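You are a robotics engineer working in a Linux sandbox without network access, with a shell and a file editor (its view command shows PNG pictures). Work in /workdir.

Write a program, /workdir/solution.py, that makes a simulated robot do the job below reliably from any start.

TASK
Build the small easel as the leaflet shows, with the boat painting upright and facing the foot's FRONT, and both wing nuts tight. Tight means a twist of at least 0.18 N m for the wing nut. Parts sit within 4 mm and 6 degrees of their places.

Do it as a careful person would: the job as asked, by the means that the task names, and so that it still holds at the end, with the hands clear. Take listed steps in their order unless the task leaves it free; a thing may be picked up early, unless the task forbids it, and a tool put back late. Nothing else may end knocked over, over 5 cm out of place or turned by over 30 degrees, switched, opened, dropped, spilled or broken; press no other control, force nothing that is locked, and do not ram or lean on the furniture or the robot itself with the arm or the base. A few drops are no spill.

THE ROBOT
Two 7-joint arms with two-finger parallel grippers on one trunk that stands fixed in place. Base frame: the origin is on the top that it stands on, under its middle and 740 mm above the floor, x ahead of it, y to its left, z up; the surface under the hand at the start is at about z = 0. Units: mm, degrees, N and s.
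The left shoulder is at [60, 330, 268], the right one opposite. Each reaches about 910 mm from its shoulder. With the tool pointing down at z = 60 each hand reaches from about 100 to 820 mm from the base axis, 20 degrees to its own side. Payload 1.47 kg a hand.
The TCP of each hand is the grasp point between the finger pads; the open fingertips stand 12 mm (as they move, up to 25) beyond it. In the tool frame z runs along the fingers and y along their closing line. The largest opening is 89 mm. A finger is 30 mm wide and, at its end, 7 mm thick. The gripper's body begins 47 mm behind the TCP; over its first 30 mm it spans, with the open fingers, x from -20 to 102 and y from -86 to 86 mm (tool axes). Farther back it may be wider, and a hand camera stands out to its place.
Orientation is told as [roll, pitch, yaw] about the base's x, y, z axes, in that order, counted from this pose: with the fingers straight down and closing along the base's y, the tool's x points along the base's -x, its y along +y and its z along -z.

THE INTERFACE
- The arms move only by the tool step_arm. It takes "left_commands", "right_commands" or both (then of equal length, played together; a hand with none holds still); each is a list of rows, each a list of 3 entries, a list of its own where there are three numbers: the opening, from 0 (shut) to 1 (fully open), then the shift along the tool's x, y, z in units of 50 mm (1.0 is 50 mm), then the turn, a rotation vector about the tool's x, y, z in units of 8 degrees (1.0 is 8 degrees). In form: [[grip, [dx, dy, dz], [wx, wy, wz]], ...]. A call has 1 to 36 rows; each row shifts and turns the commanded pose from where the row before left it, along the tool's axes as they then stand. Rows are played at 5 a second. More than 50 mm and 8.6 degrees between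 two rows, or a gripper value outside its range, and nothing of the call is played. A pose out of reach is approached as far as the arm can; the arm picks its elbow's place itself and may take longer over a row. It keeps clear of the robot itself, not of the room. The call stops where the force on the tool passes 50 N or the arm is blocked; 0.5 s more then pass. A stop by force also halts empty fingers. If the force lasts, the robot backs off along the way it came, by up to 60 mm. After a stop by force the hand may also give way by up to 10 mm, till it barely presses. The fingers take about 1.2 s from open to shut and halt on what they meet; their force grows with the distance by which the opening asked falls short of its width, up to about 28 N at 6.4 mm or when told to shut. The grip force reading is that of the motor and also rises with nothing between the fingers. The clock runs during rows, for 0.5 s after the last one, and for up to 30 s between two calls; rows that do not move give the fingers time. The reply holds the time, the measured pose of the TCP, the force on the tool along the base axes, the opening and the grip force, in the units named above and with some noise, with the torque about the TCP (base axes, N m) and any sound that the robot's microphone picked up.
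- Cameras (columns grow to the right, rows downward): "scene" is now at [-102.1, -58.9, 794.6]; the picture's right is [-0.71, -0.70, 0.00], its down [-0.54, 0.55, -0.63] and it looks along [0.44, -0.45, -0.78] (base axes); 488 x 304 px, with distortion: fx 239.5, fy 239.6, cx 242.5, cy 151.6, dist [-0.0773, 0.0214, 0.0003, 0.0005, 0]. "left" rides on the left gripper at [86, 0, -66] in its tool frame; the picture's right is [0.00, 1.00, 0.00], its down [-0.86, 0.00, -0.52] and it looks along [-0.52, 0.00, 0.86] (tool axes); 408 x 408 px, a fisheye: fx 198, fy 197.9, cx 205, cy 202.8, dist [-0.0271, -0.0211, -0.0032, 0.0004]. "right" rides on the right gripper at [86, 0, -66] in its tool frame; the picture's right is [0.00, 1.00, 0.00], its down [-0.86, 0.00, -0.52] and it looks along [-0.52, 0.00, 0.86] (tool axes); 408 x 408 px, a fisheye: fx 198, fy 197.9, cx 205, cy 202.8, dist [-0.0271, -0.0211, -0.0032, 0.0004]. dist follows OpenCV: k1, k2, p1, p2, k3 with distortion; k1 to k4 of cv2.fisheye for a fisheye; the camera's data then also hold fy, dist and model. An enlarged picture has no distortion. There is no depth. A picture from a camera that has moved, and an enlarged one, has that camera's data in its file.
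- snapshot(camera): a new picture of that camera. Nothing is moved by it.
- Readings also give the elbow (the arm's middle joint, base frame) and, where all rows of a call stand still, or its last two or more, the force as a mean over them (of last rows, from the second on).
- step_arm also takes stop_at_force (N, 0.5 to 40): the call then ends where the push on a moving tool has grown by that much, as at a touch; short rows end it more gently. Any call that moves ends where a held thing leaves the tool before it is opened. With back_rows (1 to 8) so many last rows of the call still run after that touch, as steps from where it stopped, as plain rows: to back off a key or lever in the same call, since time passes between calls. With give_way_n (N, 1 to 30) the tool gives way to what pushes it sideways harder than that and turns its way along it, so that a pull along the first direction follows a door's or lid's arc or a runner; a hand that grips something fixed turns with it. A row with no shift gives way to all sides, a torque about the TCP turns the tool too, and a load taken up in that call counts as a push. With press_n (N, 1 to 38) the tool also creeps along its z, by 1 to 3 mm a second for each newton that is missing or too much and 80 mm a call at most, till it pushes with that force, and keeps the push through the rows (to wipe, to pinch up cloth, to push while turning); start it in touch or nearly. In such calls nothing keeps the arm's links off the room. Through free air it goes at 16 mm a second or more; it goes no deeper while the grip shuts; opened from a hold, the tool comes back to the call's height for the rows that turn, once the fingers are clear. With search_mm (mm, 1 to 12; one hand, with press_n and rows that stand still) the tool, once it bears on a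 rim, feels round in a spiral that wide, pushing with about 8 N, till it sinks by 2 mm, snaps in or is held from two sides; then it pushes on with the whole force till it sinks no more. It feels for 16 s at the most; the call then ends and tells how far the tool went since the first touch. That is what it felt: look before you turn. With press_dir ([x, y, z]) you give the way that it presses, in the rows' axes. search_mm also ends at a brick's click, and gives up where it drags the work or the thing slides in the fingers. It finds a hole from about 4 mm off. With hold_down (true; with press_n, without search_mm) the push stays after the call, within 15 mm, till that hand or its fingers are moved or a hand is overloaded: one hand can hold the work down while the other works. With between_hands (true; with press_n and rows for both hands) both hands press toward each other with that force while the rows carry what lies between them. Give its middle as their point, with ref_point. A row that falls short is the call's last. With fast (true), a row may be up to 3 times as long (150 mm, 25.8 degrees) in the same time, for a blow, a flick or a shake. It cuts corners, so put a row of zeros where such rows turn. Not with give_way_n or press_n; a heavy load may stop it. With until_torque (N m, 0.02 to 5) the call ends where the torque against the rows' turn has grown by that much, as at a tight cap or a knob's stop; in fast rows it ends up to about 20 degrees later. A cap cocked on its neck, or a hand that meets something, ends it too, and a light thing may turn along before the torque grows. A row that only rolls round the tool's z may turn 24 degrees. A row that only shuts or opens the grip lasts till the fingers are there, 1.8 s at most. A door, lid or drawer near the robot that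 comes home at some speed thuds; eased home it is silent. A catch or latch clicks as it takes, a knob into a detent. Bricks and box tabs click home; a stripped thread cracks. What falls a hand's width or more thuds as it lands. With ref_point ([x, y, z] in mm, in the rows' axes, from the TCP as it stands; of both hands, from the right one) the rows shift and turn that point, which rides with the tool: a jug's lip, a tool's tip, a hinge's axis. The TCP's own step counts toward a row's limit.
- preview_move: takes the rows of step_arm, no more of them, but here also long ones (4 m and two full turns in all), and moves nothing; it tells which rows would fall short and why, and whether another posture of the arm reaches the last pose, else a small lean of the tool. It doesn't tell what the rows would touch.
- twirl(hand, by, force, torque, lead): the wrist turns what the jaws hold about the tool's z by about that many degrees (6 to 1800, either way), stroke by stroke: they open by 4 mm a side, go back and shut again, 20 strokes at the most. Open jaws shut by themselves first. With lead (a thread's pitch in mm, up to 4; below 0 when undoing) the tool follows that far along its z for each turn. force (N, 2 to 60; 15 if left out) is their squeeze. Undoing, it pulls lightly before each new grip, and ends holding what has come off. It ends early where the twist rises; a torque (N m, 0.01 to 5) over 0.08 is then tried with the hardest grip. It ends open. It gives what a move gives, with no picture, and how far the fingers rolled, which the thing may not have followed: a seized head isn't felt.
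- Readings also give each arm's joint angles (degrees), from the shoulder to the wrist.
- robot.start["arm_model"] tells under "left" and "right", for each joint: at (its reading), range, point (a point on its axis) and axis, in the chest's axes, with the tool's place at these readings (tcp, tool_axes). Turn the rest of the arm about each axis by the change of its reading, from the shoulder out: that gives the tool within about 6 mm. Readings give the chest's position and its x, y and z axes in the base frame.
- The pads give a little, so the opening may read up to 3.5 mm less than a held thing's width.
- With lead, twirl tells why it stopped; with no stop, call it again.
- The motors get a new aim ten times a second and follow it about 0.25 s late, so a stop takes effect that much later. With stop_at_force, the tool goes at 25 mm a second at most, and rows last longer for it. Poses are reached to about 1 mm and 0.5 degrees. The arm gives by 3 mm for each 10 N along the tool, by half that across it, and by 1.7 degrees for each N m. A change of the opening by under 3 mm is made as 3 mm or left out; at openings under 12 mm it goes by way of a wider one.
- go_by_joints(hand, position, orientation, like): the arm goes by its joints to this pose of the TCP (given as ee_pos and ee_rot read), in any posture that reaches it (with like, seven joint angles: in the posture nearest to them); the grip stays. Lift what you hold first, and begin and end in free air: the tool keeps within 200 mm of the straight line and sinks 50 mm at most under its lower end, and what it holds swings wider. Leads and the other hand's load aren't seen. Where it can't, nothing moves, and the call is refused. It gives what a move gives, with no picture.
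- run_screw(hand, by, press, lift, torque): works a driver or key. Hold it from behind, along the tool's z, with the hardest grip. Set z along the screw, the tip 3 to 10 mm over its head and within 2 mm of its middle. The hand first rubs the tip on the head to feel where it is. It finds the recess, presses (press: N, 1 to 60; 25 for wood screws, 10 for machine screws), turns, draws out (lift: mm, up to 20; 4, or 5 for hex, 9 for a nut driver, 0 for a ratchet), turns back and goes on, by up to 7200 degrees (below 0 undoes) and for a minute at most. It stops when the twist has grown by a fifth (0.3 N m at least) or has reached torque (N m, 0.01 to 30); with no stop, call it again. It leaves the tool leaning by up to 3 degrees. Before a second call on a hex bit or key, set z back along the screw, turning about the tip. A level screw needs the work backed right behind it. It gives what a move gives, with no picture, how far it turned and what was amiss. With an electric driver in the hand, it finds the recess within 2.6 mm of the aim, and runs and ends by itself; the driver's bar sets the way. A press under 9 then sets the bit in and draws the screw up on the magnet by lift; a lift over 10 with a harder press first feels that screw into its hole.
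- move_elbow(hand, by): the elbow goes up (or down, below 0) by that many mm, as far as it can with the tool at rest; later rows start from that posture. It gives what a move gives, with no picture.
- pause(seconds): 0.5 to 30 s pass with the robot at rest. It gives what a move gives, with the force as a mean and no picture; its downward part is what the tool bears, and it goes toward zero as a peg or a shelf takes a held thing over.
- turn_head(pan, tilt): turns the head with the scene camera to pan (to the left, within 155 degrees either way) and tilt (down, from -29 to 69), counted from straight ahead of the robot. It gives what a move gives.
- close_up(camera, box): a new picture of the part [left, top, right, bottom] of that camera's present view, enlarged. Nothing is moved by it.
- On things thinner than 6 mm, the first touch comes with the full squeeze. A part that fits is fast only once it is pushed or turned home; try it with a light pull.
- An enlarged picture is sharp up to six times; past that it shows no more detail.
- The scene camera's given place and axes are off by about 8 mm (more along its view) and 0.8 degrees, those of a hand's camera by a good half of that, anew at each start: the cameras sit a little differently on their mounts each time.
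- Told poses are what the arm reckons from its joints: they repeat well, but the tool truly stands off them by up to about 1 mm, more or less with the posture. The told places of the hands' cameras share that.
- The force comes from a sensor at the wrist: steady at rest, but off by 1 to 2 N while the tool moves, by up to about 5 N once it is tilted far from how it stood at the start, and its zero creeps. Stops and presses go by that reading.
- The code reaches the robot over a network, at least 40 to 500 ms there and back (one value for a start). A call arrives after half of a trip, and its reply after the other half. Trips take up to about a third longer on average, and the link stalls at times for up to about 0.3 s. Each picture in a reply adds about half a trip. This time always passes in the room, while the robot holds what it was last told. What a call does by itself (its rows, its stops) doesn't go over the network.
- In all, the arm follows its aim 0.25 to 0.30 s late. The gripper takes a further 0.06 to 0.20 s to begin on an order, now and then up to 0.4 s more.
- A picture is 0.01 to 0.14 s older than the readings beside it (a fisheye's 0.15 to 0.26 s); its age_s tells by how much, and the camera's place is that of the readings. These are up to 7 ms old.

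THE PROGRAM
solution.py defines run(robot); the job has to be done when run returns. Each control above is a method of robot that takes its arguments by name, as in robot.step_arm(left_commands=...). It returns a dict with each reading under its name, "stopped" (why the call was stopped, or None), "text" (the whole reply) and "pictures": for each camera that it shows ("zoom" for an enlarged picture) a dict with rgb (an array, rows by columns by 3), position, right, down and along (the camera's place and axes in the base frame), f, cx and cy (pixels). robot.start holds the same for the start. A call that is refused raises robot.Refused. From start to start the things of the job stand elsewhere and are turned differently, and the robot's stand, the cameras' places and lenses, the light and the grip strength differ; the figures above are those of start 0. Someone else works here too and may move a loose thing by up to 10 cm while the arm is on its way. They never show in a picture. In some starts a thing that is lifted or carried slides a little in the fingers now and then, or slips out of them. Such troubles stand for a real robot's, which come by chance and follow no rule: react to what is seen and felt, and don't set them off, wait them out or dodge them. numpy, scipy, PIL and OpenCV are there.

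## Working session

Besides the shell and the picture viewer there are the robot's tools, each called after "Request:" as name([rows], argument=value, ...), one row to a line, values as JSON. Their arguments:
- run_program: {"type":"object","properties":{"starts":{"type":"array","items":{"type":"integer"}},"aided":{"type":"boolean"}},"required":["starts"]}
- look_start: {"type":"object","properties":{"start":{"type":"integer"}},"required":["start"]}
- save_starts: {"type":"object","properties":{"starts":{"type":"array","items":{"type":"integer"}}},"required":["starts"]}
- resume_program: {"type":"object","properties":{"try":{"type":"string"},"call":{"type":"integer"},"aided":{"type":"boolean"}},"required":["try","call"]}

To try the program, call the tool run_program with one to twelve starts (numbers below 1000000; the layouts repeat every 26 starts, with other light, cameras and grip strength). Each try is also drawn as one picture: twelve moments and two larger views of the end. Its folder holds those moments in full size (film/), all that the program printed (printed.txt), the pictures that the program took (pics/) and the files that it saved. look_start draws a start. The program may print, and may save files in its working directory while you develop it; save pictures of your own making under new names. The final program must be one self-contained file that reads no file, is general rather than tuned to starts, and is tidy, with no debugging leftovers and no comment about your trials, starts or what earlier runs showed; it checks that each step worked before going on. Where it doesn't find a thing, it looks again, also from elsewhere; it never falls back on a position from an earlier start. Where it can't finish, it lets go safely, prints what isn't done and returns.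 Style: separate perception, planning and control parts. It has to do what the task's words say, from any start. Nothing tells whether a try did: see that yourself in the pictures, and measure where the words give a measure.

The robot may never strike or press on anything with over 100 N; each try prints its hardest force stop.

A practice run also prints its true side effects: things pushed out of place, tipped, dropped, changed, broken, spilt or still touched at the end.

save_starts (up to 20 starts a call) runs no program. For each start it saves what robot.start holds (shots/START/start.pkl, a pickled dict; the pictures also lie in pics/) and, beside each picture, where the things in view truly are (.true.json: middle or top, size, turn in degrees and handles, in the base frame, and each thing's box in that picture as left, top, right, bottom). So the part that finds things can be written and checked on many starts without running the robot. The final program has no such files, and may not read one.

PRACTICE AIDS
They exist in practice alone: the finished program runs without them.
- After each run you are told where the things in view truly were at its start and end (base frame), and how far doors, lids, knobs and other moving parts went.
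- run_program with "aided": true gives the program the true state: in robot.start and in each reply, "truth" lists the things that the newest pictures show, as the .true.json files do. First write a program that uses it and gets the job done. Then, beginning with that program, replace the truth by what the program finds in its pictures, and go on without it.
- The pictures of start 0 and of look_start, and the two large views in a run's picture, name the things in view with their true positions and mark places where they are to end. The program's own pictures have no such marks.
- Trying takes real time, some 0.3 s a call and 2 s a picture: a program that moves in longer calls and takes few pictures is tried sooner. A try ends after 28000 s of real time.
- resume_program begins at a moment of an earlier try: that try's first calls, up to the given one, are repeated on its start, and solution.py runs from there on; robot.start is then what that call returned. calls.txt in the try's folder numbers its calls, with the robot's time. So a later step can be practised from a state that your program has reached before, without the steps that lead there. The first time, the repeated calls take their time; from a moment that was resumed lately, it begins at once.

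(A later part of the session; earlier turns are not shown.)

```bash
cd /workdir/dev && cat src/c_catalogue.py src/d_vision.py
```

```text
# ======================================================================================
# The catalogue. A part's frame is that of the built easel: x right, y back, z up.
# ======================================================================================

CAMERA = pose((86, 0, -66), np.c_[Y, unit([-0.8565, 0, -0.5162]), unit([-0.5162, 0, 0.8565])])
WIDEST = 88.8


def fingertip_depth(opening):
    """How far the fingertips stand beyond the TCP; they swing on links 55 mm long."""
    return np.sqrt(55 ** 2 - (opening / 2 - 8.9) ** 2) - 30


@functools.lru_cache(maxsize=None)
def hand_shape(opening):
    tip, pad = fingertip_depth(opening), opening / 2
    hand = Shape()
    for side in (1, -1):
        hand.add_solid(box_corners(box(-16, 16, side * pad, side * (pad + 7), tip - 48, tip)))
        hand.add_solid(box_corners(box(-16, 16, side * pad, side * (pad + 13), tip - 48, tip - 12)))
        hand.add_solid(box_corners(box(-16, 16, side * (pad + 4), side * (pad + 19), tip - 54, tip - 36)))
        hand.add_solid(box_corners(box(-8, 8, side * (pad + 10), side * (56 + 0.35 * opening), -85, tip - 45)))
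    return hand.add_solid(box_corners(box(-26, 26, -54, 54, -80, -44)))


@functools.lru_cache(maxsize=None)
def hand_boxes(opening):
    """The room that the fingers, the gripper's body, its camera and the wrist take."""
    body = [box(-38, 38, -54, 54, -180, -80), box(-62, -38, -18, 18, -120, -78),
            box(68, 108, -15, 15, -100, -58), box(30, 80, -7, 7, -126, -80)]
    return hand_shape(opening).boxes + Boxes.of(body) + Boxes.of([box(-10, 10, -10, 10, -270, -200)], radius=34)


@dataclass
class Grasp:
    """The tool's pose in the part's frame, the part's width between the pads, and how poor a hold it is."""

    tool: np.ndarray
    width: float
    cost: float


def pinches(points, across, width, leans, depths, cost=0.0, asides=(0,)):
    """Grasps that close along `across` on each point, the better ones first in each list.

    The tool points down, but for its lean about the closing line, which raises the camera.
    The fingertips end a depth beyond the point, and their middle lies aside of it.
    """
    grasps = []
    for (a, point), (b, lean), (c, depth), (d, aside), side in itertools.product(
            *map(enumerate, (points, leans, depths, asides)), (1, -1)):
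        closing = side * unit(across)
        down = -Z if abs(closing[2]) < 0.5 else Y
        tool = pose(point, np.c_[np.cross(closing, down), closing, down]) @ turn(Y, lean)
        grasps.append(Grasp(tool @ shift(x=aside, z=depth - fingertip_depth(width)), width, cost + a + b + c + d))
    return grasps


def along_x(offsets, y, z):
    return [(x, y, z) for x in offsets]


@dataclass(eq=False)
class Kind:
    """A kind of thing.

    `rests` are the turns in which it can lie on the table, the usual one first; `twins` the
    turns that leave it the same; `places` its poses in the foot's frame; and `travel` how far
    above its place it is free of the easel.
    """

    name: str
    shape: Shape
    rests: list = field(default_factory=lambda: [np.eye(4)])
    twins: list = field(default_factory=lambda: [np.eye(4)])
    places: list = field(default_factory=list)
    travel: float = 0.0
    grasps: list = field(default_factory=list)

    def resting(self, x, y, yaw, rest=0):
        """The pose in which it lies on the table with its middle over (x, y)."""
        turned = turn(Z, yaw) @ self.rests[rest] @ pose(-self.shape.middle)
        return shift(x, y, -apply(turned, self.shape.corners)[:, 2].min()) @ turned


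HALF_TURN = [np.eye(4), turn(Z, 180)]
ON_FACE, ON_BACK, UPSIDE_DOWN = turn(X, 90), turn(X, -90), turn(X, 180)
SPAN, UPRIGHT_Y = 70, -5


def make_foot():
    shape = Shape().add_blocks(
        both_sides(box(54, 86, -85, 85, 0, 28), box(54, 86, -45, -21, 28, 44)) + [box(-54, 54, -70.5, -45, 7, 28)],
        both_sides(box(61.8, 78.2, -12.2, 2.2, 6, 28), box(54, 86, 46.5, 63.5, 15.5, 28)))
    return Kind('foot', shape.add_print(np.array([[-30, -67, 28], [30, -67, 28], [30, -49, 28], [-30, -49, 28]]), Z))


def make_rail():
    shape = Shape().add_blocks([box(-86, 86, -8, 8, 12, 26), box(-53.5, 53.5, -8, 8, 0, 12)])
    grasps = pinches(along_x((0, 20, -20), 0, 14), Y, 16, (0, 15, -15, 30, -30), (10, 5, 0))
    return Kind('back rail', shape, [np.eye(4), ON_FACE, UPSIDE_DOWN], HALF_TURN, [shift(0, 55, 3.5)], 28, grasps)


def make_upright():
    shape = Shape().add_blocks([box(-14, 14, -7, 7, 22, 38)])
    shape.add_hull(np.vstack([box_corners(box(-8, 8, -7, 7, 1.5, 22)), box_corners(box(-6.6, 6.6, -5.6, 5.6, 0, 1))]))
    shape.add_hull(np.vstack([box_corners(box(-10, 10, -7, 7, 38, 210.5)), box_corners(box(-7, 7, -4, 4, 211, 214))]))
    shape.drop_edges(lambda x, y, z: np.isin(z, (22, 38)) & (np.abs(x) < 10) & (np.abs(y) < 7))
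    shape.warm = False
    shape.add_cylinder(3, 214, 237.5, rims=(1,))
    points = [(0, 0, z) for z in (100, 120, 80, 140, 160)]
    grasps = sum((pinches(points, X, 20, [lean], [(5 - 16 * np.cos(np.radians(lean))) / np.sin(np.radians(-lean))], cost)
                  for cost, lean in enumerate((-55, -45, -65, -75, -90))), [])
    return Kind('upright', shape, [ON_BACK], HALF_TURN, [shift(x, UPRIGHT_Y, 6) for x in (-SPAN, SPAN)], 22, grasps)


def make_ledge():
    shape = Shape().add_blocks([box(-135, 135, -27, 27, 0, 12)], both_sides(box(59.3, 80.7, 5.3, 20.7, 0, 12)))
    shape.add_hull(np.vstack([box_corners(box(-85, 85, -19.5, -13.5, 12, 18)), box_corners(box(-85, 85, -17, -16, 19, 21))]))
    for x in (-113, 113):
        shape.add_circle(15.5, 12, 1, -1, x, -3)
    grasps = pinches([(0, -16.5, 12.6)], Y, 6, (0,), (0,))
    return Kind('ledge', shape, places=[shift(0, -18, 44)], travel=200, grasps=grasps)


def make_painting():
    shape = Shape(warm=False).add_blocks([box(-80, 80, -8, 8, 0, 120)])
    grasps = pinches(along_x((0, 15, -15, 30, -30), 0, 110), Y, 16, (0, -10, 10, -20, 20, -30, 30), (12, 6))
    return Kind('painting', shape, [np.eye(4), ON_BACK, ON_FACE], places=[shift(0, -21.5, 56)], travel=20, grasps=grasps)


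def make_clamp():
    shape = Shape().add_blocks([box(-95, 95, -23, 23, 8, 22), box(-40, 40, -21, -17, 0, 8)],
                               both_sides(box(59.3, 80.7, 1.3, 16.7, 8, 22)))
    grasps = pinches(along_x((0, 15, -15), 0, 15), Y, 46, (0, 15, -15, 30, -30), (7, 3))
    return Kind('canvas clamp', shape, [shift(), UPSIDE_DOWN], places=[shift(0, -14, 168)], travel=76, grasps=grasps)


def make_head_rail():
    shape = Shape().add_blocks([box(-92, 92, -12, 12, 0, 12)])
    for x in (-SPAN, SPAN):
        shape.add_circle(4, 12, 1, -1, x).add_circle(4, 0, -1, -1, x)
    grasps = pinches(along_x((0, 20, -20), 0, 6), Y, 24, (0, 15, -15, 30, -30), (4, 0, -4))
    return Kind('head rail', shape, [np.eye(4), ON_FACE], HALF_TURN, [shift(0, UPRIGHT_Y, 220)], 24, grasps)


def make_nut():
    shape = Shape(1.2).add_cylinder(8.5, 0, 10).add_circle(3.1, 10, 1, -1).add_circle(4, 0, -1, -1)
    wing = [(6.5, 10.2), (8, 3), (12, 3.1), (18.9, 13.3), (18.3, 21), (12.2, 21)]
    for side in (1, -1):
        shape.add_hull([(side * x, y, z) for x, z in wing for y in (-2, 2)])
    grasps = pinches([(0, 0, 11.5)], Y, 4, (0,), (0,))
    return Kind('wing nut', shape, [np.eye(4), ON_FACE], HALF_TURN,
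                [shift(x, UPRIGHT_Y, 232) for x in (-SPAN, SPAN)], 12, grasps)


def make_cup():
    shape = Shape(warm=False).add_cylinder(18.5, 14, 32).add_cylinder(15, 0, 14, rims=(-1,)).add_circle(16, 32, 1, -1)
    rounds = [turn(Z, angle) for angle in range(0, 360, 20)]
    grasps = sum((pinches([(0, 0, 24)], apply(T, Y), 37, (-30, -40, -20, 30, 40), (2, -2)) for T in rounds[:9]), [])
    return Kind('dipper cup', shape, twins=rounds, places=[shift(x, -21, 42) for x in (-113, 113)], travel=14, grasps=grasps)


def make_holder():
    return Kind('holder', Shape().add_blocks([box(-60, 60, -30, 30, 0, 7), box(-60, 60, 9.5, 20, 7, 29),
                                              box(-60, 60, -20, -9.5, 7, 29)]), twins=HALF_TURN)


BOARD = shift(0, -96.5, 2) @ turn(X, -30)


def make_leaflet():
    shape = Shape(warm=False).add_solid(box_corners(box(-210, 210, 0, 110, 0, 160)), BOARD)
    shape.add_solid(box_corners(box(-210, 210, 0, 45, 160, 305)), BOARD)
    return Kind('leaflet', shape.add_solid(box_corners(box(-210, 210, 0, 97, 0, 100))))


FOOT, RAIL, UPRIGHT, LEDGE, PAINTING = make_foot(), make_rail(), make_upright(), make_ledge(), make_painting()
CLAMP, HEAD_RAIL, NUT, CUP = make_clamp(), make_head_rail(), make_nut(), make_cup()
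HOLDER, LEAFLET = make_holder(), make_leaflet()
LEAFLET_STEPS = [RAIL, UPRIGHT, UPRIGHT, LEDGE, PAINTING, CLAMP, HEAD_RAIL, NUT, NUT, CUP, CUP]


@dataclass(eq=False)
class Thing:
    """A thing as last seen; `doubt` is how many mm its pose may be off, `place` where it was built in."""

    kind: Kind
    pose: np.ndarray
    doubt: float = 1.0
    place: np.ndarray = None

    @property
    def middle(self):
        return apply(self.pose, self.kind.shape.middle)


# ======================================================================================
# Perception, part 1: pictures, and fitting shapes to their edges
# ======================================================================================

class View:
    """A picture with its camera. `mount` is how the camera truly sits against its told pose."""

    def __init__(self, picture, mount=None, blockers=()):
        self.picture = picture
        self.rgb = picture['rgb']
        self.told = pose(picture['position'], np.c_[picture['right'], picture['down'], picture['along']])
        self.mount = np.eye(4) if mount is None else mount
        self.blockers = list(blockers)
        self.size = np.array(self.rgb.shape[1::-1])
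        self.smooth = cv2.GaussianBlur(self.rgb.astype(np.float32), (0, 0), 0.7)

    @property
    def camera(self):
        return self.told @ self.mount

    def pixels(self, local):
        """Where points, given in the camera's frame, lie in the picture."""
        p = self.picture
        x, y, z = np.moveaxis(local, -1, 0)
        if p.get('model') == 'fisheye':
            r = np.hypot(x, y) + 1e-9
            t = np.minimum(np.arctan2(r, z), 1.3)
            gain = t * np.polyval(np.r_[p['dist'][::-1], 1], t * t) / r
        else:
            gain = 1 / np.maximum(z, 1e-3)
            if 'dist' in p:
                r2 = np.minimum((x * x + y * y) * gain * gain, 2.5)
                gain = gain * (1 + p['dist'][0] * r2 + p['dist'][1] * r2 * r2)
        return np.stack([p['f'] * x * gain + p['cx'], p.get('fy', p['f']) * y * gain + p['cy']], -1)

    def project(self, points):
        return self.pixels(apply(inverse(self.camera), points))

    def within(self, pixels, border=3):
        inside = ((pixels > border) & (pixels < self.size - 1 - border)).all(-1)
        if self.picture.get('model') == 'fisheye':
            inside &= np.linalg.norm(pixels - self.size / 2, axis=-1) < self.size[0] / 2 - 6 - border
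        return inside

    def clear(self, points, things=()):
        """Which points are hidden neither by the gripper nor by the (shape, pose) pairs."""
        seen = np.ones(len(points), bool)
        for shape, T in self.blockers + list(things):
            back = inverse(T)
            seen[seen] = ~shape.hides(apply(back, points[seen]), apply(back, self.camera[:3, 3]))
        return seen

    def sample(self, pixels):
        flat = np.clip(pixels, -9, 9999).astype(np.float32).reshape(len(pixels), -1, 2)
        values = cv2.remap(self.smooth, flat[..., 0], flat[..., 1], cv2.INTER_LINEAR, borderMode=cv2.BORDER_REPLICATE)
        return values.reshape(pixels.shape[:-1] + (3,))


def tones(rgb):
    """Lightness, red against blue, and green against both, on a scale that the exposure does not change."""
    return np.log(rgb + 12) @ np.array([[1 / 3, 1, -0.5], [1 / 3, 0, 1], [1 / 3, -1, -0.5]], np.float32)


def warmth(tone):
    """From 0 to 1, how much a colour is that of wood or brass and not that of the grey table."""
    return np.clip((tone[..., 1] - 0.24) / 0.24, 0, 1)


class EdgeScan:
    """The edges of a shape that a view should show, with the picture's contrast across each."""

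    STEPS = 2

    def __init__(self, view, shape, T, pivot, reach, others=()):
        edges = shape.edges
        to_camera = inverse(view.camera) @ T
        eye = inverse(to_camera)[:3, 3]
        sight = unit(eye - edges[:, :3])
        first, second = np.sum(edges[:, 6:9] * sight, 1), np.sum(edges[:, 9:12] * sight, 1)
        kind = edges[:, 12]
        outline = (first * second < 0) & (kind != Shape.GROOVE)
        keep = np.where(outline, (np.maximum(first, second) > 0.06) | (kind == Shape.ROUND),
                        (np.minimum(first, second) > 0) & (kind != Shape.ROUND))
        keep &= np.abs(np.sum(edges[:, 3:6] * sight, 1)) < 0.97
        local = apply(to_camera, edges[:, :3])
        keep &= (local[:, 2] > 5) & view.within(view.pixels(local))
        keep[keep] = ~shape.hides(edges[keep, :3], eye)
        keep[keep] = view.clear(apply(T, edges[keep, :3]), others)
        self.view, self.count = view, int(keep.sum())
        if not self.count:
            return
        edges, local, self.outline = edges[keep], local[keep], outline[keep]
        self.points, self.pixels = edges[:, :3], view.pixels(local)
        slope = np.stack([view.pixels(local + 0.01 * axis) - self.pixels for axis in np.eye(3)], -1) / 0.01
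        along = unit(np.einsum('nij,nj->ni', slope, edges[:, 3:6] @ to_camera[:3, :3].T))
        normals = np.c_[-along[:, 1], along[:, 0]]
        across = np.einsum('ni,nij->nj', normals, slope)
        outward = np.sum(across * ((edges[:, 6:9] + edges[:, 9:12]) @ to_camera[:3, :3].T), 1)
        flip = np.where(outward < 0, -1.0, 1.0)[:, None]
        self.normals, self.scale = normals * flip, np.linalg.norm(across, axis=1)
        across = unit(across * flip) @ (inverse(pivot) @ view.camera)[:3, :3].T
        self.jacobian = np.c_[across, np.radians(np.cross(apply(inverse(pivot) @ T, self.points), across))]
        self._read(along, int(np.clip(np.ceil(reach * np.median(self.scale)), 3, 70)))
        self.warm = edges[:, 13] > 0
        sides = np.where(self.outline[:, None], self.inner, np.minimum(self.inner, self.outer))
        self.contrast *= np.where(self.warm[:, None], 0.15 + 0.85 * sides, 1)

    def _read(self, along, half):
        k = self.STEPS
        offsets = np.arange(-(half + 2) * k, (half + 2) * k + 1) / k
        lines = self.pixels[:, None] + offsets[:, None] * self.normals[:, None]
        colours = sum(self.view.sample(lines + side * along[:, None]) for side in (-1.5, 0, 1.5)) / 3
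        profile = tones(colours)
        self.steepness = np.linalg.norm(colours[:, 3 * k:-k] - colours[:, k:-3 * k], axis=2)
        self.offsets = offsets[2 * k:-2 * k]
        self.inner, self.outer = warmth(profile[:, :-4 * k]), warmth(profile[:, 4 * k:])
        change = profile[:, 3 * k:-k] - profile[:, k:-3 * k]
        self.contrast = np.linalg.norm(change, axis=2) * self.view.within(lines[:, 2 * k:-2 * k], 1)

    def votes(self, twists, blur):
        """How well the picture bears out each small motion of the shape."""
        merit = np.clip((self.contrast - 0.02) / 0.16, 0, 1)
        merit += 0.7 * (self.outline & self.warm)[:, None] * np.clip(self.inner - self.outer, 0, 1)
        width = max(blur * np.median(self.scale) * self.STEPS, 1)
        merit = cv2.dilate(merit.astype(np.float32), np.ones((1, int(width) | 1), np.uint8))
        merit = cv2.GaussianBlur(merit, (int(4 * width) | 1, 1), 0.7 * width)
        merit[:, [0, -1]] = 0
        moved = (twists @ (self.jacobian * self.scale[:, None] * self.STEPS).T).round().astype(int)
        columns = np.clip(moved + merit.shape[1] // 2, 0, merit.shape[1] - 1)
        return merit[np.arange(self.count), columns].sum(1)

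    def nearest(self, spread):
        """For each point the likeliest edge: how many mm off it lies, and how far to trust it."""
        c = self.contrast
        peak = np.zeros_like(c, bool)
        peak[:, 1:-1] = (c[:, 1:-1] >= c[:, :-2]) & (c[:, 1:-1] > c[:, 2:])
        width = np.maximum(spread * self.scale, 1.2)[:, None]
        merit = peak * np.clip(c - 0.02, 0, 0.25) * np.exp(-0.5 * (self.offsets / width) ** 2)
        rows, best = np.arange(self.count), np.clip(merit.argmax(1), 2, c.shape[1] - 3)
        trust = np.clip((c[rows, best] - 0.025) / 0.07, 0, 1) * (merit.max(1) > 1e-4)
        best += np.argmax([self.steepness[rows, best + d] for d in (-1, 0, 1)], 0) - 1
        before, at, after = (self.steepness[rows, best + d] for d in (-1, 0, 1))
        fine = np.clip(0.5 * (before - after) / np.minimum(before - 2 * at + after, -1e-9), -1, 1)
        return (self.offsets[best] + fine / self.STEPS) / self.scale, trust


@dataclass
class Fit:
    """A fitted pose; `support` is the share of the outline in view that the pictures bear out."""

    pose: np.ndarray
    support: float = 0.0
    points: int = 0
    information: np.ndarray = None


def fit_shape(shape, guess, views, spread, pivot=None, others=()):
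    """Fit a shape's pose to the views.

    `spread` tells how far off the guess may be: three shifts and three turns in the axes of
    `pivot`, which is by default the shape's middle with the base's axes.
    """
    pivot = pose(apply(guess, shape.middle)) if pivot is None else pivot
    spread = np.asarray(spread, float)
    size = np.linalg.norm(apply(inverse(pivot) @ guess, shape.corners), axis=1).max()
    sway = np.hypot(spread[:3].max(), np.radians(spread[3:].max()) * size * 0.7)
    twist = np.zeros(6)
    chance = np.random.default_rng(0)

    def scans(reach):
        moved = pivot @ twist_pose(twist)
        found = [EdgeScan(view, shape, moved @ inverse(pivot) @ guess, pose(moved[:3, 3], pivot[:3, :3]), reach, others)
                 for view in views]
        return [scan for scan in found if scan.count]

    share = 1.0
    while sway * share > 0.5:
        trials = chance.normal(size=(700, 6)) * spread * share
        trials[0] = 0
        found = scans(3 * sway * share)
        if not found:
            return Fit(guess)
        votes = sum(scan.votes(trials, 0.22 * sway * share) for scan in found) / sum(scan.count for scan in found)
        twist += trials[np.argmax(votes - 0.003 * np.sum(((twist + trials) / spread) ** 2, 1))]
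        share *= 0.45
    for width in (1.2, 0.8, 0.6, 0.45, 0.45):
        found = scans(2.5 * width)
        if not found:
            return Fit(guess)
        misses, trust = np.concatenate([scan.nearest(width) for scan in found], 1)
        scale = np.concatenate([scan.scale for scan in found])
        jacobian = np.concatenate([scan.jacobian for scan in found])
        noise = np.hypot(0.5, 0.9 / scale)
        weight = trust / (1 + (misses / np.maximum(width, 0.8 / scale)) ** 2) ** 2 / noise ** 2
        information = jacobian.T @ (jacobian * weight[:, None])
        twist += np.linalg.solve(information + np.diag(spread ** -2), jacobian.T @ (weight * misses) - twist / spread ** 2)
    outline = np.concatenate([scan.outline for scan in found])
    agrees = (np.abs(misses) < np.maximum(0.7, 1.2 / scale)) & (trust > 0.2)
    return Fit(pivot @ twist_pose(twist) @ inverse(pivot) @ guess,
               float(agrees[outline].sum() / max(outline.sum(), 12)), int(agrees.sum()), information)


def calibrate(shape, guess, groups):
    """How the hand's camera sits on its mount, from groups of views of one thing; and the thing's pose."""
    pivot = pose(apply(guess, shape.middle))
    arm_error = np.diag([0.3] * 3 + [0.1] * 3) ** 2
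    state = np.zeros(12)

    def unpack(values):
        return twist_pose(values[:6]), pivot @ twist_pose(values[6:]) @ inverse(pivot) @ guess

    def misses(values):
        mount, T = unpack(values)
        parts = [values[:6] / [4, 4, 4, 0.6, 0.6, 0.6], [(T[2, 3] / 0.7)], T[2, :2] / 0.003]
        for view, fit, weight in fits:
            seen = view.camera @ inverse(view.told @ mount) @ T
            parts.append(weight @ pose_twist(inverse(pivot) @ seen @ inverse(fit.pose) @ pivot))
        return np.concatenate(parts)

    for spread in ([7, 7, 5, 0.6, 0.6, 2], [2, 2, 2, 0.5, 0.5, 0.5], [0.9, 0.9, 0.9, 0.3, 0.3, 0.3]):
        mount, T = unpack(state)
        fits = []
        for views in groups:
            for view in views:
                view.mount = mount
            fit = fit_shape(shape, T, views, spread, pivot)
            if fit.support > 0.55:
                doubt = np.linalg.inv(fit.information + 1e-3 * np.eye(6)) * 4 + arm_error
                fits.append((views[0], fit, np.linalg.cholesky(np.linalg.inv(doubt)).T))
        state = least_squares(misses, state, loss='soft_l1').x
    print('calib', len(fits), state.round(2), np.abs(misses(state)[9:]).reshape(-1, 6).max(1).round(1), [round(f.support, 2) for _, f, _ in fits])  # DEV
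    return unpack(state) if len(fits) >= 3 else None
```

```bash
cd /workdir/dev && cat src/f_kinematics.py src/g_planning.py src/h_control.py
```

```text
# ======================================================================================
# Planning, part 1: the arm's kinematics
# ======================================================================================

class Chain:
    """Forward and inverse kinematics of one arm, for many postures at once."""

    def __init__(self, readings, hand):
        model = readings['arm_model'][hand]
        chest = pose(readings['chest position'], np.array(readings['chest axes']).T)
        self.reference = np.array(model['at'], float)
        self.limits = np.array(model['range'], float)
        self.points = apply(chest, model['point'])
        self.axes = unit(np.array(model['axis']) @ chest[:3, :3].T)
        tool_axes = Rotation.from_matrix(np.array(model['tool_axes']).T).as_matrix()
        self.tool = chest @ pose(model['tcp'], tool_axes)
        self.skew = np.array([np.cross(np.eye(3), axis) for axis in self.axes])
        self.shoulder = self.points[1]

    def forward(self, postures):
        """The tool's poses, and each joint's place and axis."""
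        angles = np.radians(np.atleast_2d(postures) - self.reference)
        count = len(angles)
        R, t = np.tile(np.eye(3), (count, 1, 1)), np.zeros((count, 3))
        places, axes = np.empty((2, count, 7, 3))
        for k, (point, skew) in enumerate(zip(self.points, self.skew)):
            places[:, k], axes[:, k] = R @ point + t, R @ self.axes[k]
            a = angles[:, k, None, None]
            R = R @ (np.eye(3) + np.sin(a) * skew + (1 - np.cos(a)) * (skew @ skew))
            t = places[:, k] - R @ point
        tools = np.tile(np.eye(4), (count, 1, 1))
        tools[:, :3, :3], tools[:, :3, 3] = R @ self.tool[:3, :3], R @ self.tool[:3, 3] + t
        return tools, places, axes

    def solve(self, goals, seeds, rounds=40):
        """Postures near the seeds that reach the goals, the third joint kept; and which ones do."""
        q = np.atleast_2d(seeds).astype(float)
        goals = np.broadcast_to(goals, (len(q), 4, 4))
        error = np.zeros((len(q), 6))
        busy = np.arange(len(q))
        for _ in range(rounds):
            tools, places, axes = self.forward(q[busy])
            twist = Rotation.from_matrix(goals[busy, :3, :3] @ tools[:, :3, :3].transpose(0, 2, 1)).as_rotvec()
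            error[busy] = np.c_[(goals[busy, :3, 3] - tools[:, :3, 3]) / 300, twist]
            J = np.concatenate([np.cross(axes, tools[:, None, :3, 3] - places) / 300, axes], 2)
            J[:, 2] = 0
            size = np.linalg.norm(error[busy], axis=1)
            damping = (1e-4 + 0.05 * size ** 2)[:, None, None] * np.eye(6)
            step = J @ np.linalg.solve(J.transpose(0, 2, 1) @ J + damping, error[busy, :, None])
            q[busy] += np.degrees(np.clip(step[..., 0], -0.5, 0.5))
            busy = busy[size > 1e-4]
            if not len(busy):
                break
        return q, np.linalg.norm(error, axis=1) < 1e-3

    def slack(self, postures):
        """How far each posture is from the nearest joint limit, the elbow's aside."""
        return np.delete(np.minimum(postures - self.limits[:, 0], self.limits[:, 1] - postures), 3, -1).min(-1)

    def seeds(self, goals, swivel=0.0):
        """Rough elbow-up postures for the goals, with the wrist bent either way."""
        goals = np.reshape(goals, (-1, 4, 4))
        wrists = goals[:, :3, 3] - 247 * goals[:, :3, 2] - self.shoulder
        side = np.sign(self.axes[0, 2])
        q = np.tile([0.0, 10, swivel, 100, 0, 60, 0], (len(goals), 1))
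        q[:, 0] = side * np.degrees(np.arctan2(wrists[:, 1], wrists[:, 0])) - swivel
        span = np.clip(np.linalg.norm(wrists, axis=1), 150, 635)
        q[:, 3] = 157 - 2 * np.degrees(np.arcsin(span / 650)) + 46
        q[:, 1] = 100 - np.degrees(np.arcsin(np.clip(wrists[:, 2] / span, -1, 1))) - 0.55 * q[:, 3]
        _, _, axes = self.forward(q)
        forearm, hinge, aim = side * axes[:, 4], axes[:, 5], goals[:, :3, 2]
        q[:, 4] = side * np.degrees(np.arctan2(np.sum(aim * hinge, 1), np.sum(aim * np.cross(hinge, forearm), 1)))
        q[:, 5] = np.degrees(np.arccos(np.clip(np.sum(aim * forearm, 1), -1, 1)))
        other = q.copy()
        other[:, 4] -= 180 * np.where(q[:, 4] > 0, 1, -1)
        other[:, 5] *= -1
        q = np.stack([q, other], 1).reshape(-1, 7)
        left = self.forward(q)[0][:, :3, :3].transpose(0, 2, 1) @ np.repeat(goals[:, :3, :3], 2, 0)
        q[:, 6] = side * np.degrees(np.arctan2(left[:, 1, 0], left[:, 0, 0]))
        return q

    def postures(self, goals, swivel=0.0):
        """For each goal two postures, and which of them reach it."""
        goals = np.reshape(goals, (-1, 4, 4))
        q, reached = self.solve(np.repeat(goals, 2, 0), self.seeds(goals, swivel))
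        return ((q + 180) % 360 - 180).reshape(-1, 2, 7), reached.reshape(-1, 2)


# ======================================================================================
# Planning, part 2: free ways, grasps and places to look from
# ======================================================================================

TABLE = Boxes.of([box(-2000, 2000, -2000, 2000, -100, 0)])


def raised(T, height):
    return shift(z=height) @ T


def line(A, B, step=8.0):
    """Poses along the straight way between two poses."""
    distance, angle = apart(A, B)
    return np.array([between(A, B, share) for share in np.linspace(0, 1, int(max(distance / step, angle / 4)) + 2)])


def capsules(starts, ends, radius):
    along = unit(ends - starts)
    across = unit(np.cross(along, [0.3, 0.5, 0.81]))
    frames = np.tile(np.eye(4), (len(starts), 1, 1))
    frames[:, :3] = np.stack([across, np.cross(along, across), along, (starts + ends) / 2], -1)
    return Boxes(frames, np.outer(np.linalg.norm(ends - starts, axis=1) / 2, Z), np.full(len(starts), float(radius)))


@dataclass
class Transfer:
    """How to carry a thing: the grasp, the jaws' opening round it, and the pose it is to be put in."""

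    grasp: Grasp
    opening: float
    hover: np.ndarray
    target: np.ndarray
    entry: np.ndarray
    cost: float


class Planner:
    """Plans for one arm among the things on the table."""

    SLACK = 14
    ROOM = 16

    def __init__(self, chain, things):
        self.chain, self.things = chain, things
        x, y, _ = chain.shoulder
        self.trunk = Boxes.of([box(-25, 25, -25, 25, 0, 900), box(x - 25, x + 25, y - 25, y + 25, 0, 290),
                               box(x - 25, x + 25, -y - 25, -y + 25, 0, 700)], radius=42)

    def obstacles(self, without=()):
        return sum((thing.kind.shape.boxes.at(thing.pose, thing.doubt) for thing in self.things if thing not in without), TABLE)

    def tool_room(self, tools, bulk, obstacles):
        """The room that is left round `bulk`, boxes that ride with the tool, at each of the poses."""
        return bulk.at(tools).gaps(obstacles + self.trunk).reshape(-1, len(bulk.radii)).min(1)

    def arm_room(self, postures, obstacles):
        _, places, axes = self.chain.forward(postures)
        shoulder, elbow, wrist = places[:, 1], places[:, 3], places[:, 5]
        links = (capsules(shoulder, elbow, 78) + capsules(elbow, wrist, 72)
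                 + capsules(wrist - 45 * axes[:, 5], wrist + 45 * axes[:, 5], 55))
        return links.gaps(obstacles).reshape(3, -1).min(0)

    def strain(self, postures):
        """A cost that grows toward the joints' limits, the stretched arm and the folded wrist."""
        q = np.atleast_2d(postures)
        excess = [45 - self.chain.slack(q), 0.5 * (q[:, 3] - 150), 45 - q[:, 3], q[:, 5] - 105, -35 - q[:, 5],
                  0.5 * (np.abs(q[:, 4]) - 75), 0.6 * (22 - np.abs(q[:, 5]))]
        return (np.maximum(excess, 0) / 8).sum(0)

    def allowed(self, postures):
        q = np.atleast_2d(postures)
        return (self.chain.slack(q) > self.SLACK) & (q[:, 3] > 30) & (q[:, 3] < 177) & (q[:, 5] < 132)

    def posture_for(self, tools, obstacles, near=None):
        """The easiest posture at the first pose from which the arm can follow all of them, and its strain."""
        best = None, np.inf
        options, reached = self.chain.postures(tools[0])
        for seed in options[0][reached[0]] if near is None else [near]:
            q, ok = self.chain.solve(tools, np.tile(seed, (len(tools), 1)))
            steady = np.abs(np.diff(q, axis=0)).max(initial=0) < 25
            if ok.all() and steady and self.allowed(q).all() and self.arm_room(q, obstacles).min() > 0:
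                best = min(best, (q[0], self.strain(q).max()), key=lambda option: option[1])
        return best

    def escape(self, tool, bulk, obstacles, posture=None):
        """The end of a short straight way out into free room, or None."""
        here = self.tool_room(tool, bulk, obstacles)[0]
        if here >= self.ROOM:
            return tool
        inward = unit((self.chain.shoulder - tool[:3, 3]) * [1, 1, 0])
        sideways = [unit(Z + 1.5 * side) for side in ring(1, 0, count=8)]
        for direction in [Z, -tool[:3, 2], unit(Z + inward)] + sideways:
            tools = np.array([pose(direction * length) @ tool for length in range(0, 260, 5)])
            room = self.tool_room(tools, bulk, obstacles)
            free = np.argmax(room >= self.ROOM)
            if free and room[:free].min() > min(here - 0.5, 1.5):
                if posture is None or self.posture_for(tools[:free + 1], TABLE, posture)[0] is not None:
                    return tools[free]
        return None

    def _heights(self, posture):
        """Postures with the tool higher up and, where it has to be, nearer to the shoulder."""
        tool = self.chain.forward(posture)[0][0]
        reach = (tool[:3, 3] - self.chain.shoulder) * [1, 1, 0]
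        steps = itertools.product((50, 110, 180, 260, 340), (0, 0.15, 0.35, -0.4))
        tools = np.array([pose(Z * rise - share * reach) @ tool for rise, share in steps])
        q, ok = self.chain.solve(tools, np.tile(posture, (len(tools), 1)))
        return q[ok & self.allowed(q)]

    def route(self, start, goal, bulk, obstacles):
        """Postures by way of which the arm gets from one posture to another, or None."""
        middle = (start + goal) / 2
        nodes = np.vstack([start, goal, self._heights(start), self._heights(goal), self._heights(middle)])
        tools = self.chain.forward(nodes)[0]
        places = tools[:, :3, 3]
        lengths = (np.linalg.norm(nodes[:, None] - nodes, axis=2) + 0.3 * np.linalg.norm(places[:, None] - places, axis=2) + 15)
        ends_room = self.tool_room(tools[:2], bulk, obstacles)

        def wanted(points):
            away = np.linalg.norm(points[:, None] - places[:2], axis=2)
            return np.minimum(np.minimum(ends_room - 1, 6) + 0.15 * away, self.ROOM).min(1)

        def free(a, b):
            count = int(np.abs(nodes[a] - nodes[b]) @ [12, 12, 6, 8, 4, 5, 2.5] / 22) + 3
            q = np.linspace(nodes[a], nodes[b], count)
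            passed = self.chain.forward(q)[0]
            return ((self.tool_room(passed, bulk, obstacles) >= wanted(passed[:, :3, 3])).all()
                    and self.arm_room(q, obstacles).min() > min(0, self.arm_room(start, obstacles)[0] - 1))

        cramped = self.tool_room(tools, bulk, obstacles) < wanted(places)
        lengths[cramped] = lengths[:, cramped] = np.inf
        checked = set()
        for _ in range(400):
            total, before = dijkstra(lengths, indices=0, return_predecessors=True)
            if not np.isfinite(total[1]):
                break
            path = [1]
            while path[0]:
                path.insert(0, before[path[0]])
            for a, b in zip(path, path[1:]):
                if (a, b) not in checked and not free(a, b):
                    lengths[a, b] = lengths[b, a] = np.inf
                    break
                checked.add((a, b))
            else:
                return nodes[path[1:]]
        return None

    def way(self, start, goal, bulk, obstacles):
        """A whole way between two postures: a pose to leave by, postures to pass, and the last pose; or None."""
        ends = []
        for posture in (start, goal):
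            tool = self.chain.forward(posture)[0][0]
            clear = self.escape(tool, bulk, obstacles, posture)
            clear = tool if clear is None else clear
            ends.append((tool, clear, self.chain.solve(clear, posture)[0][0]))
        postures = self.route(ends[0][2], ends[1][2], bulk, obstacles)
        return None if postures is None else (ends[0][1], postures, ends[1][0])

    def picking(self, thing, grasp, obstacles):
        """The jaws' opening, the posture over the thing and a cost for this grasp; None if it won't do."""
        tool = thing.pose @ grasp.tool
        if tool[2, 2] > -0.4 or abs(tool[2, 1]) > 0.35:
            return None
        if self.tool_room(tool, hand_boxes(grasp.width), obstacles)[0] < 0.9:
            return None
        way = line(raised(tool, 55), tool)
        others = Boxes(*(values[1:] for values in vars(obstacles).values()))
        for narrowness, spare in enumerate((22, 14, 9, 6)):
            opening = min(grasp.width + spare, WIDEST)
            room = self.tool_room(way, hand_boxes(opening), others).min()
            if room > min(spare / 4, 3):
                posture, strain = self.posture_for(way, obstacles)
                return None if posture is None else (opening, posture, strain + narrowness)
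        return None

    def placing(self, thing, grasp, target, travel, obstacles):
        """The posture over the target and a cost for putting the thing there with this grasp; None if it won't do."""
        tool = target @ grasp.tool
        way = line(raised(tool, travel + 22), tool)
        opened = hand_boxes(min(grasp.width + 8, WIDEST))
        others = Boxes(*(values[1:] for values in vars(obstacles).values()))
        room = min(self.tool_room(way, hand_boxes(grasp.width), others).min(), self.tool_room(tool, opened, others)[0])
        if room < 0.3 or self.tool_room(tool, hand_boxes(grasp.width), TABLE)[0] < 0.9:
            return None
        posture, strain = self.posture_for(way, obstacles)
        if posture is None or self.escape(tool, opened, obstacles + thing.kind.shape.boxes.at(target)) is None:
            return None
        return posture, strain + max(0, 4 - room) / 4

    def transfer(self, thing, targets, travel, grasps):
        """The best way to bring the thing to one of the target poses, or None."""
        obstacles = self.obstacles([thing])
        best = None
        for grasp in sorted(grasps, key=lambda grasp: grasp.cost):
            if best and grasp.cost >= best.cost:
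                break
            pick = self.picking(thing, grasp, obstacles)
            for target in targets if pick and not (best and grasp.cost + pick[2] >= best.cost) else ():
                place = self.placing(thing, grasp, target, travel, obstacles)
                if place:
                    cost = grasp.cost + pick[2] + place[1] + np.abs(pick[1] - place[0]).max() / 300
                    if not best or cost < best.cost:
                        best = Transfer(grasp, pick[0], pick[1], target, place[0], cost)
        return best

    def stations(self, target, distance, slants, bulk, bearings=range(0, 360, 30)):
        """Postures from which the hand's camera has the target in plain sight, the easiest first.

        A slant is the angle between the line of sight and the vertical; above 0 the tool leans further than the camera.
        """
        obstacles = self.obstacles()
        eyes = np.array([pose(target) @ turn(Z, way) @ pose(axes=TOOL_DOWN) @ turn(Y, 31 - slant)
                         @ pose(axes=CAMERA[:3, :3]) @ shift(z=-distance) for slant in slants for way in bearings])
        tools = eyes @ inverse(CAMERA)
        near = target + unit(eyes[:, :3, 3] - target) * 75
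        good = (self.tool_room(tools, bulk, obstacles) > self.ROOM) & (capsules(eyes[:, :3, 3], near, 4).gaps(obstacles) > 0)
        if not good.any():
            return np.zeros((0, 7))
        q, reached = self.chain.postures(tools[good])
        q = q[reached]
        if len(q):
            q = q[self.allowed(q) & (self.arm_room(q, obstacles) > 5)]
        return q[np.argsort(self.strain(q), kind='stable')]


# ======================================================================================
# Control, part 1: one arm, its jaws and its camera
# ======================================================================================

class Setback(Exception):
    """A move or a step did not go as it should."""


class Arm:
    ROWS_A_CALL = 36

    def __init__(self, robot, hand):
        self.robot, self.hand = robot, hand
        self.readings = robot.start
        self.chain = Chain(robot.start, hand)
        self.lens = View(robot.start['pictures'][hand])
        self.mount = np.eye(4)
        self.grip = 1.0
        self.at_rest = True

    def _read(self, name):
        return np.array(self.readings[f'{self.hand}_{name}'], float)

    @property
    def tool(self):
        return pose(self._read('ee_pos'), Rotation.from_euler('xyz', self._read('ee_rot'), degrees=True).as_matrix() @ TOOL_DOWN)

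    @property
    def posture(self):
        return self._read('joint angles')

    @property
    def opening(self):
        return float(self._read('gripper_width'))

    @property
    def force(self):
        return self._read('contact_force')

    @property
    def torque(self):
        return self._read('ft_torque')

    def _move(self, control, **arguments):
        """Returns why the move was stopped, or None."""
        self.readings = control(**arguments)
        self.at_rest = False
        return self.readings['stopped']

    def rest(self):
        if not self.at_rest:
            self.readings = self.robot.pause(seconds=0.5)
            self.at_rest = True

    def row(self, motion=np.eye(4)):
        return [self.grip, (motion[:3, 3] / 50).tolist(), (rotation_vector(motion) / 8).tolist()]

    def play(self, rows, **options):
        for first in range(0, len(rows), self.ROWS_A_CALL):
            stopped = self._move(self.robot.step_arm, **{f'{self.hand}_commands': rows[first:first + self.ROWS_A_CALL]}, **options)
            if stopped:
                return stopped
        return None

    def follow(self, poses, **options):
        poses = [self.tool] + list(poses)
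        return self.play([self.row(inverse(a) @ b) for a, b in zip(poses, poses[1:])], **options)

    def glide(self, goal, step=20.0, **options):
        """Move the tool in a straight line, `step` mm a row at most."""
        distance, angle = apart(self.tool, goal)
        count = int(max(distance / step, angle / 6)) + 1
        return self.follow([between(self.tool, goal, (k + 1) / count) for k in range(count)], **options)

    def hold_at(self, goal, within=0.35, tries=4):
        """Bring the tool to rest at a nearby pose, as closely as the arm can."""
        for _ in range(tries):
            self.rest()
            distance, angle = apart(self.tool, goal)
            if distance < within and angle < within / 2:
                break
            if self.glide(goal):
                raise Setback('the hand met something')
        self.rest()

    def swing(self, posture):
        """Go by the joints, in pieces short enough for the way to be the planned one."""
        start = self.posture
        pieces = int(np.max(np.abs(posture - start) / [35, 30, 35, 35, 60, 50, 100])) + 1
        for first, last in itertools.pairwise(np.linspace(start, posture, pieces + 1)):
            tools = self.chain.forward(np.linspace(first, last, int(np.abs(last - first).max() / 2.5) + 2))[0]
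            angles = Rotation.from_matrix(tools[-1, :3, :3] @ TOOL_DOWN).as_euler('xyz', degrees=True)
            try:
                stopped = self._move(self.robot.go_by_joints, hand=self.hand, position=tools[-1, :3, 3].tolist(),
                                     orientation=angles.tolist(), like=last.tolist())
            except self.robot.Refused:
                print('REFUSED', first.round(), last.round())  # DEV
                stopped = self.follow(tools[1:])
            if stopped:
                raise Setback(f'the arm was stopped on its way: {stopped}')

    def jaws(self, opening):
        self.grip = float(np.clip(opening / WIDEST, 0, 1))
        self.play([self.row()])

    def _view(self, picture):
        return View(picture, self.mount, [(hand_shape(round(self.opening)), self.tool)])

    def snapshot(self):
        self.rest()
        return self._view(self.robot.snapshot(camera=self.hand)['pictures'][self.hand])

    def close_up(self, points, margin=8):
        """An enlarged picture of the part of the view where the points lie."""
        self.rest()
        pixels = self.lens.pixels(apply(inverse(self.tool @ CAMERA @ self.mount), points))
        pixels = np.clip(pixels, 30, self.lens.size - 30)
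        half = np.clip(np.ptp(pixels, axis=0).max() / 2 + margin, 30, 140)
        middle = np.clip((pixels.min(0) + pixels.max(0)) / 2, half + 8, self.lens.size - half - 8)
        frame = np.r_[middle - half, middle + half].round().astype(int).tolist()
        return self._view(self.robot.close_up(camera=self.hand, box=frame)['pictures']['zoom'])
```

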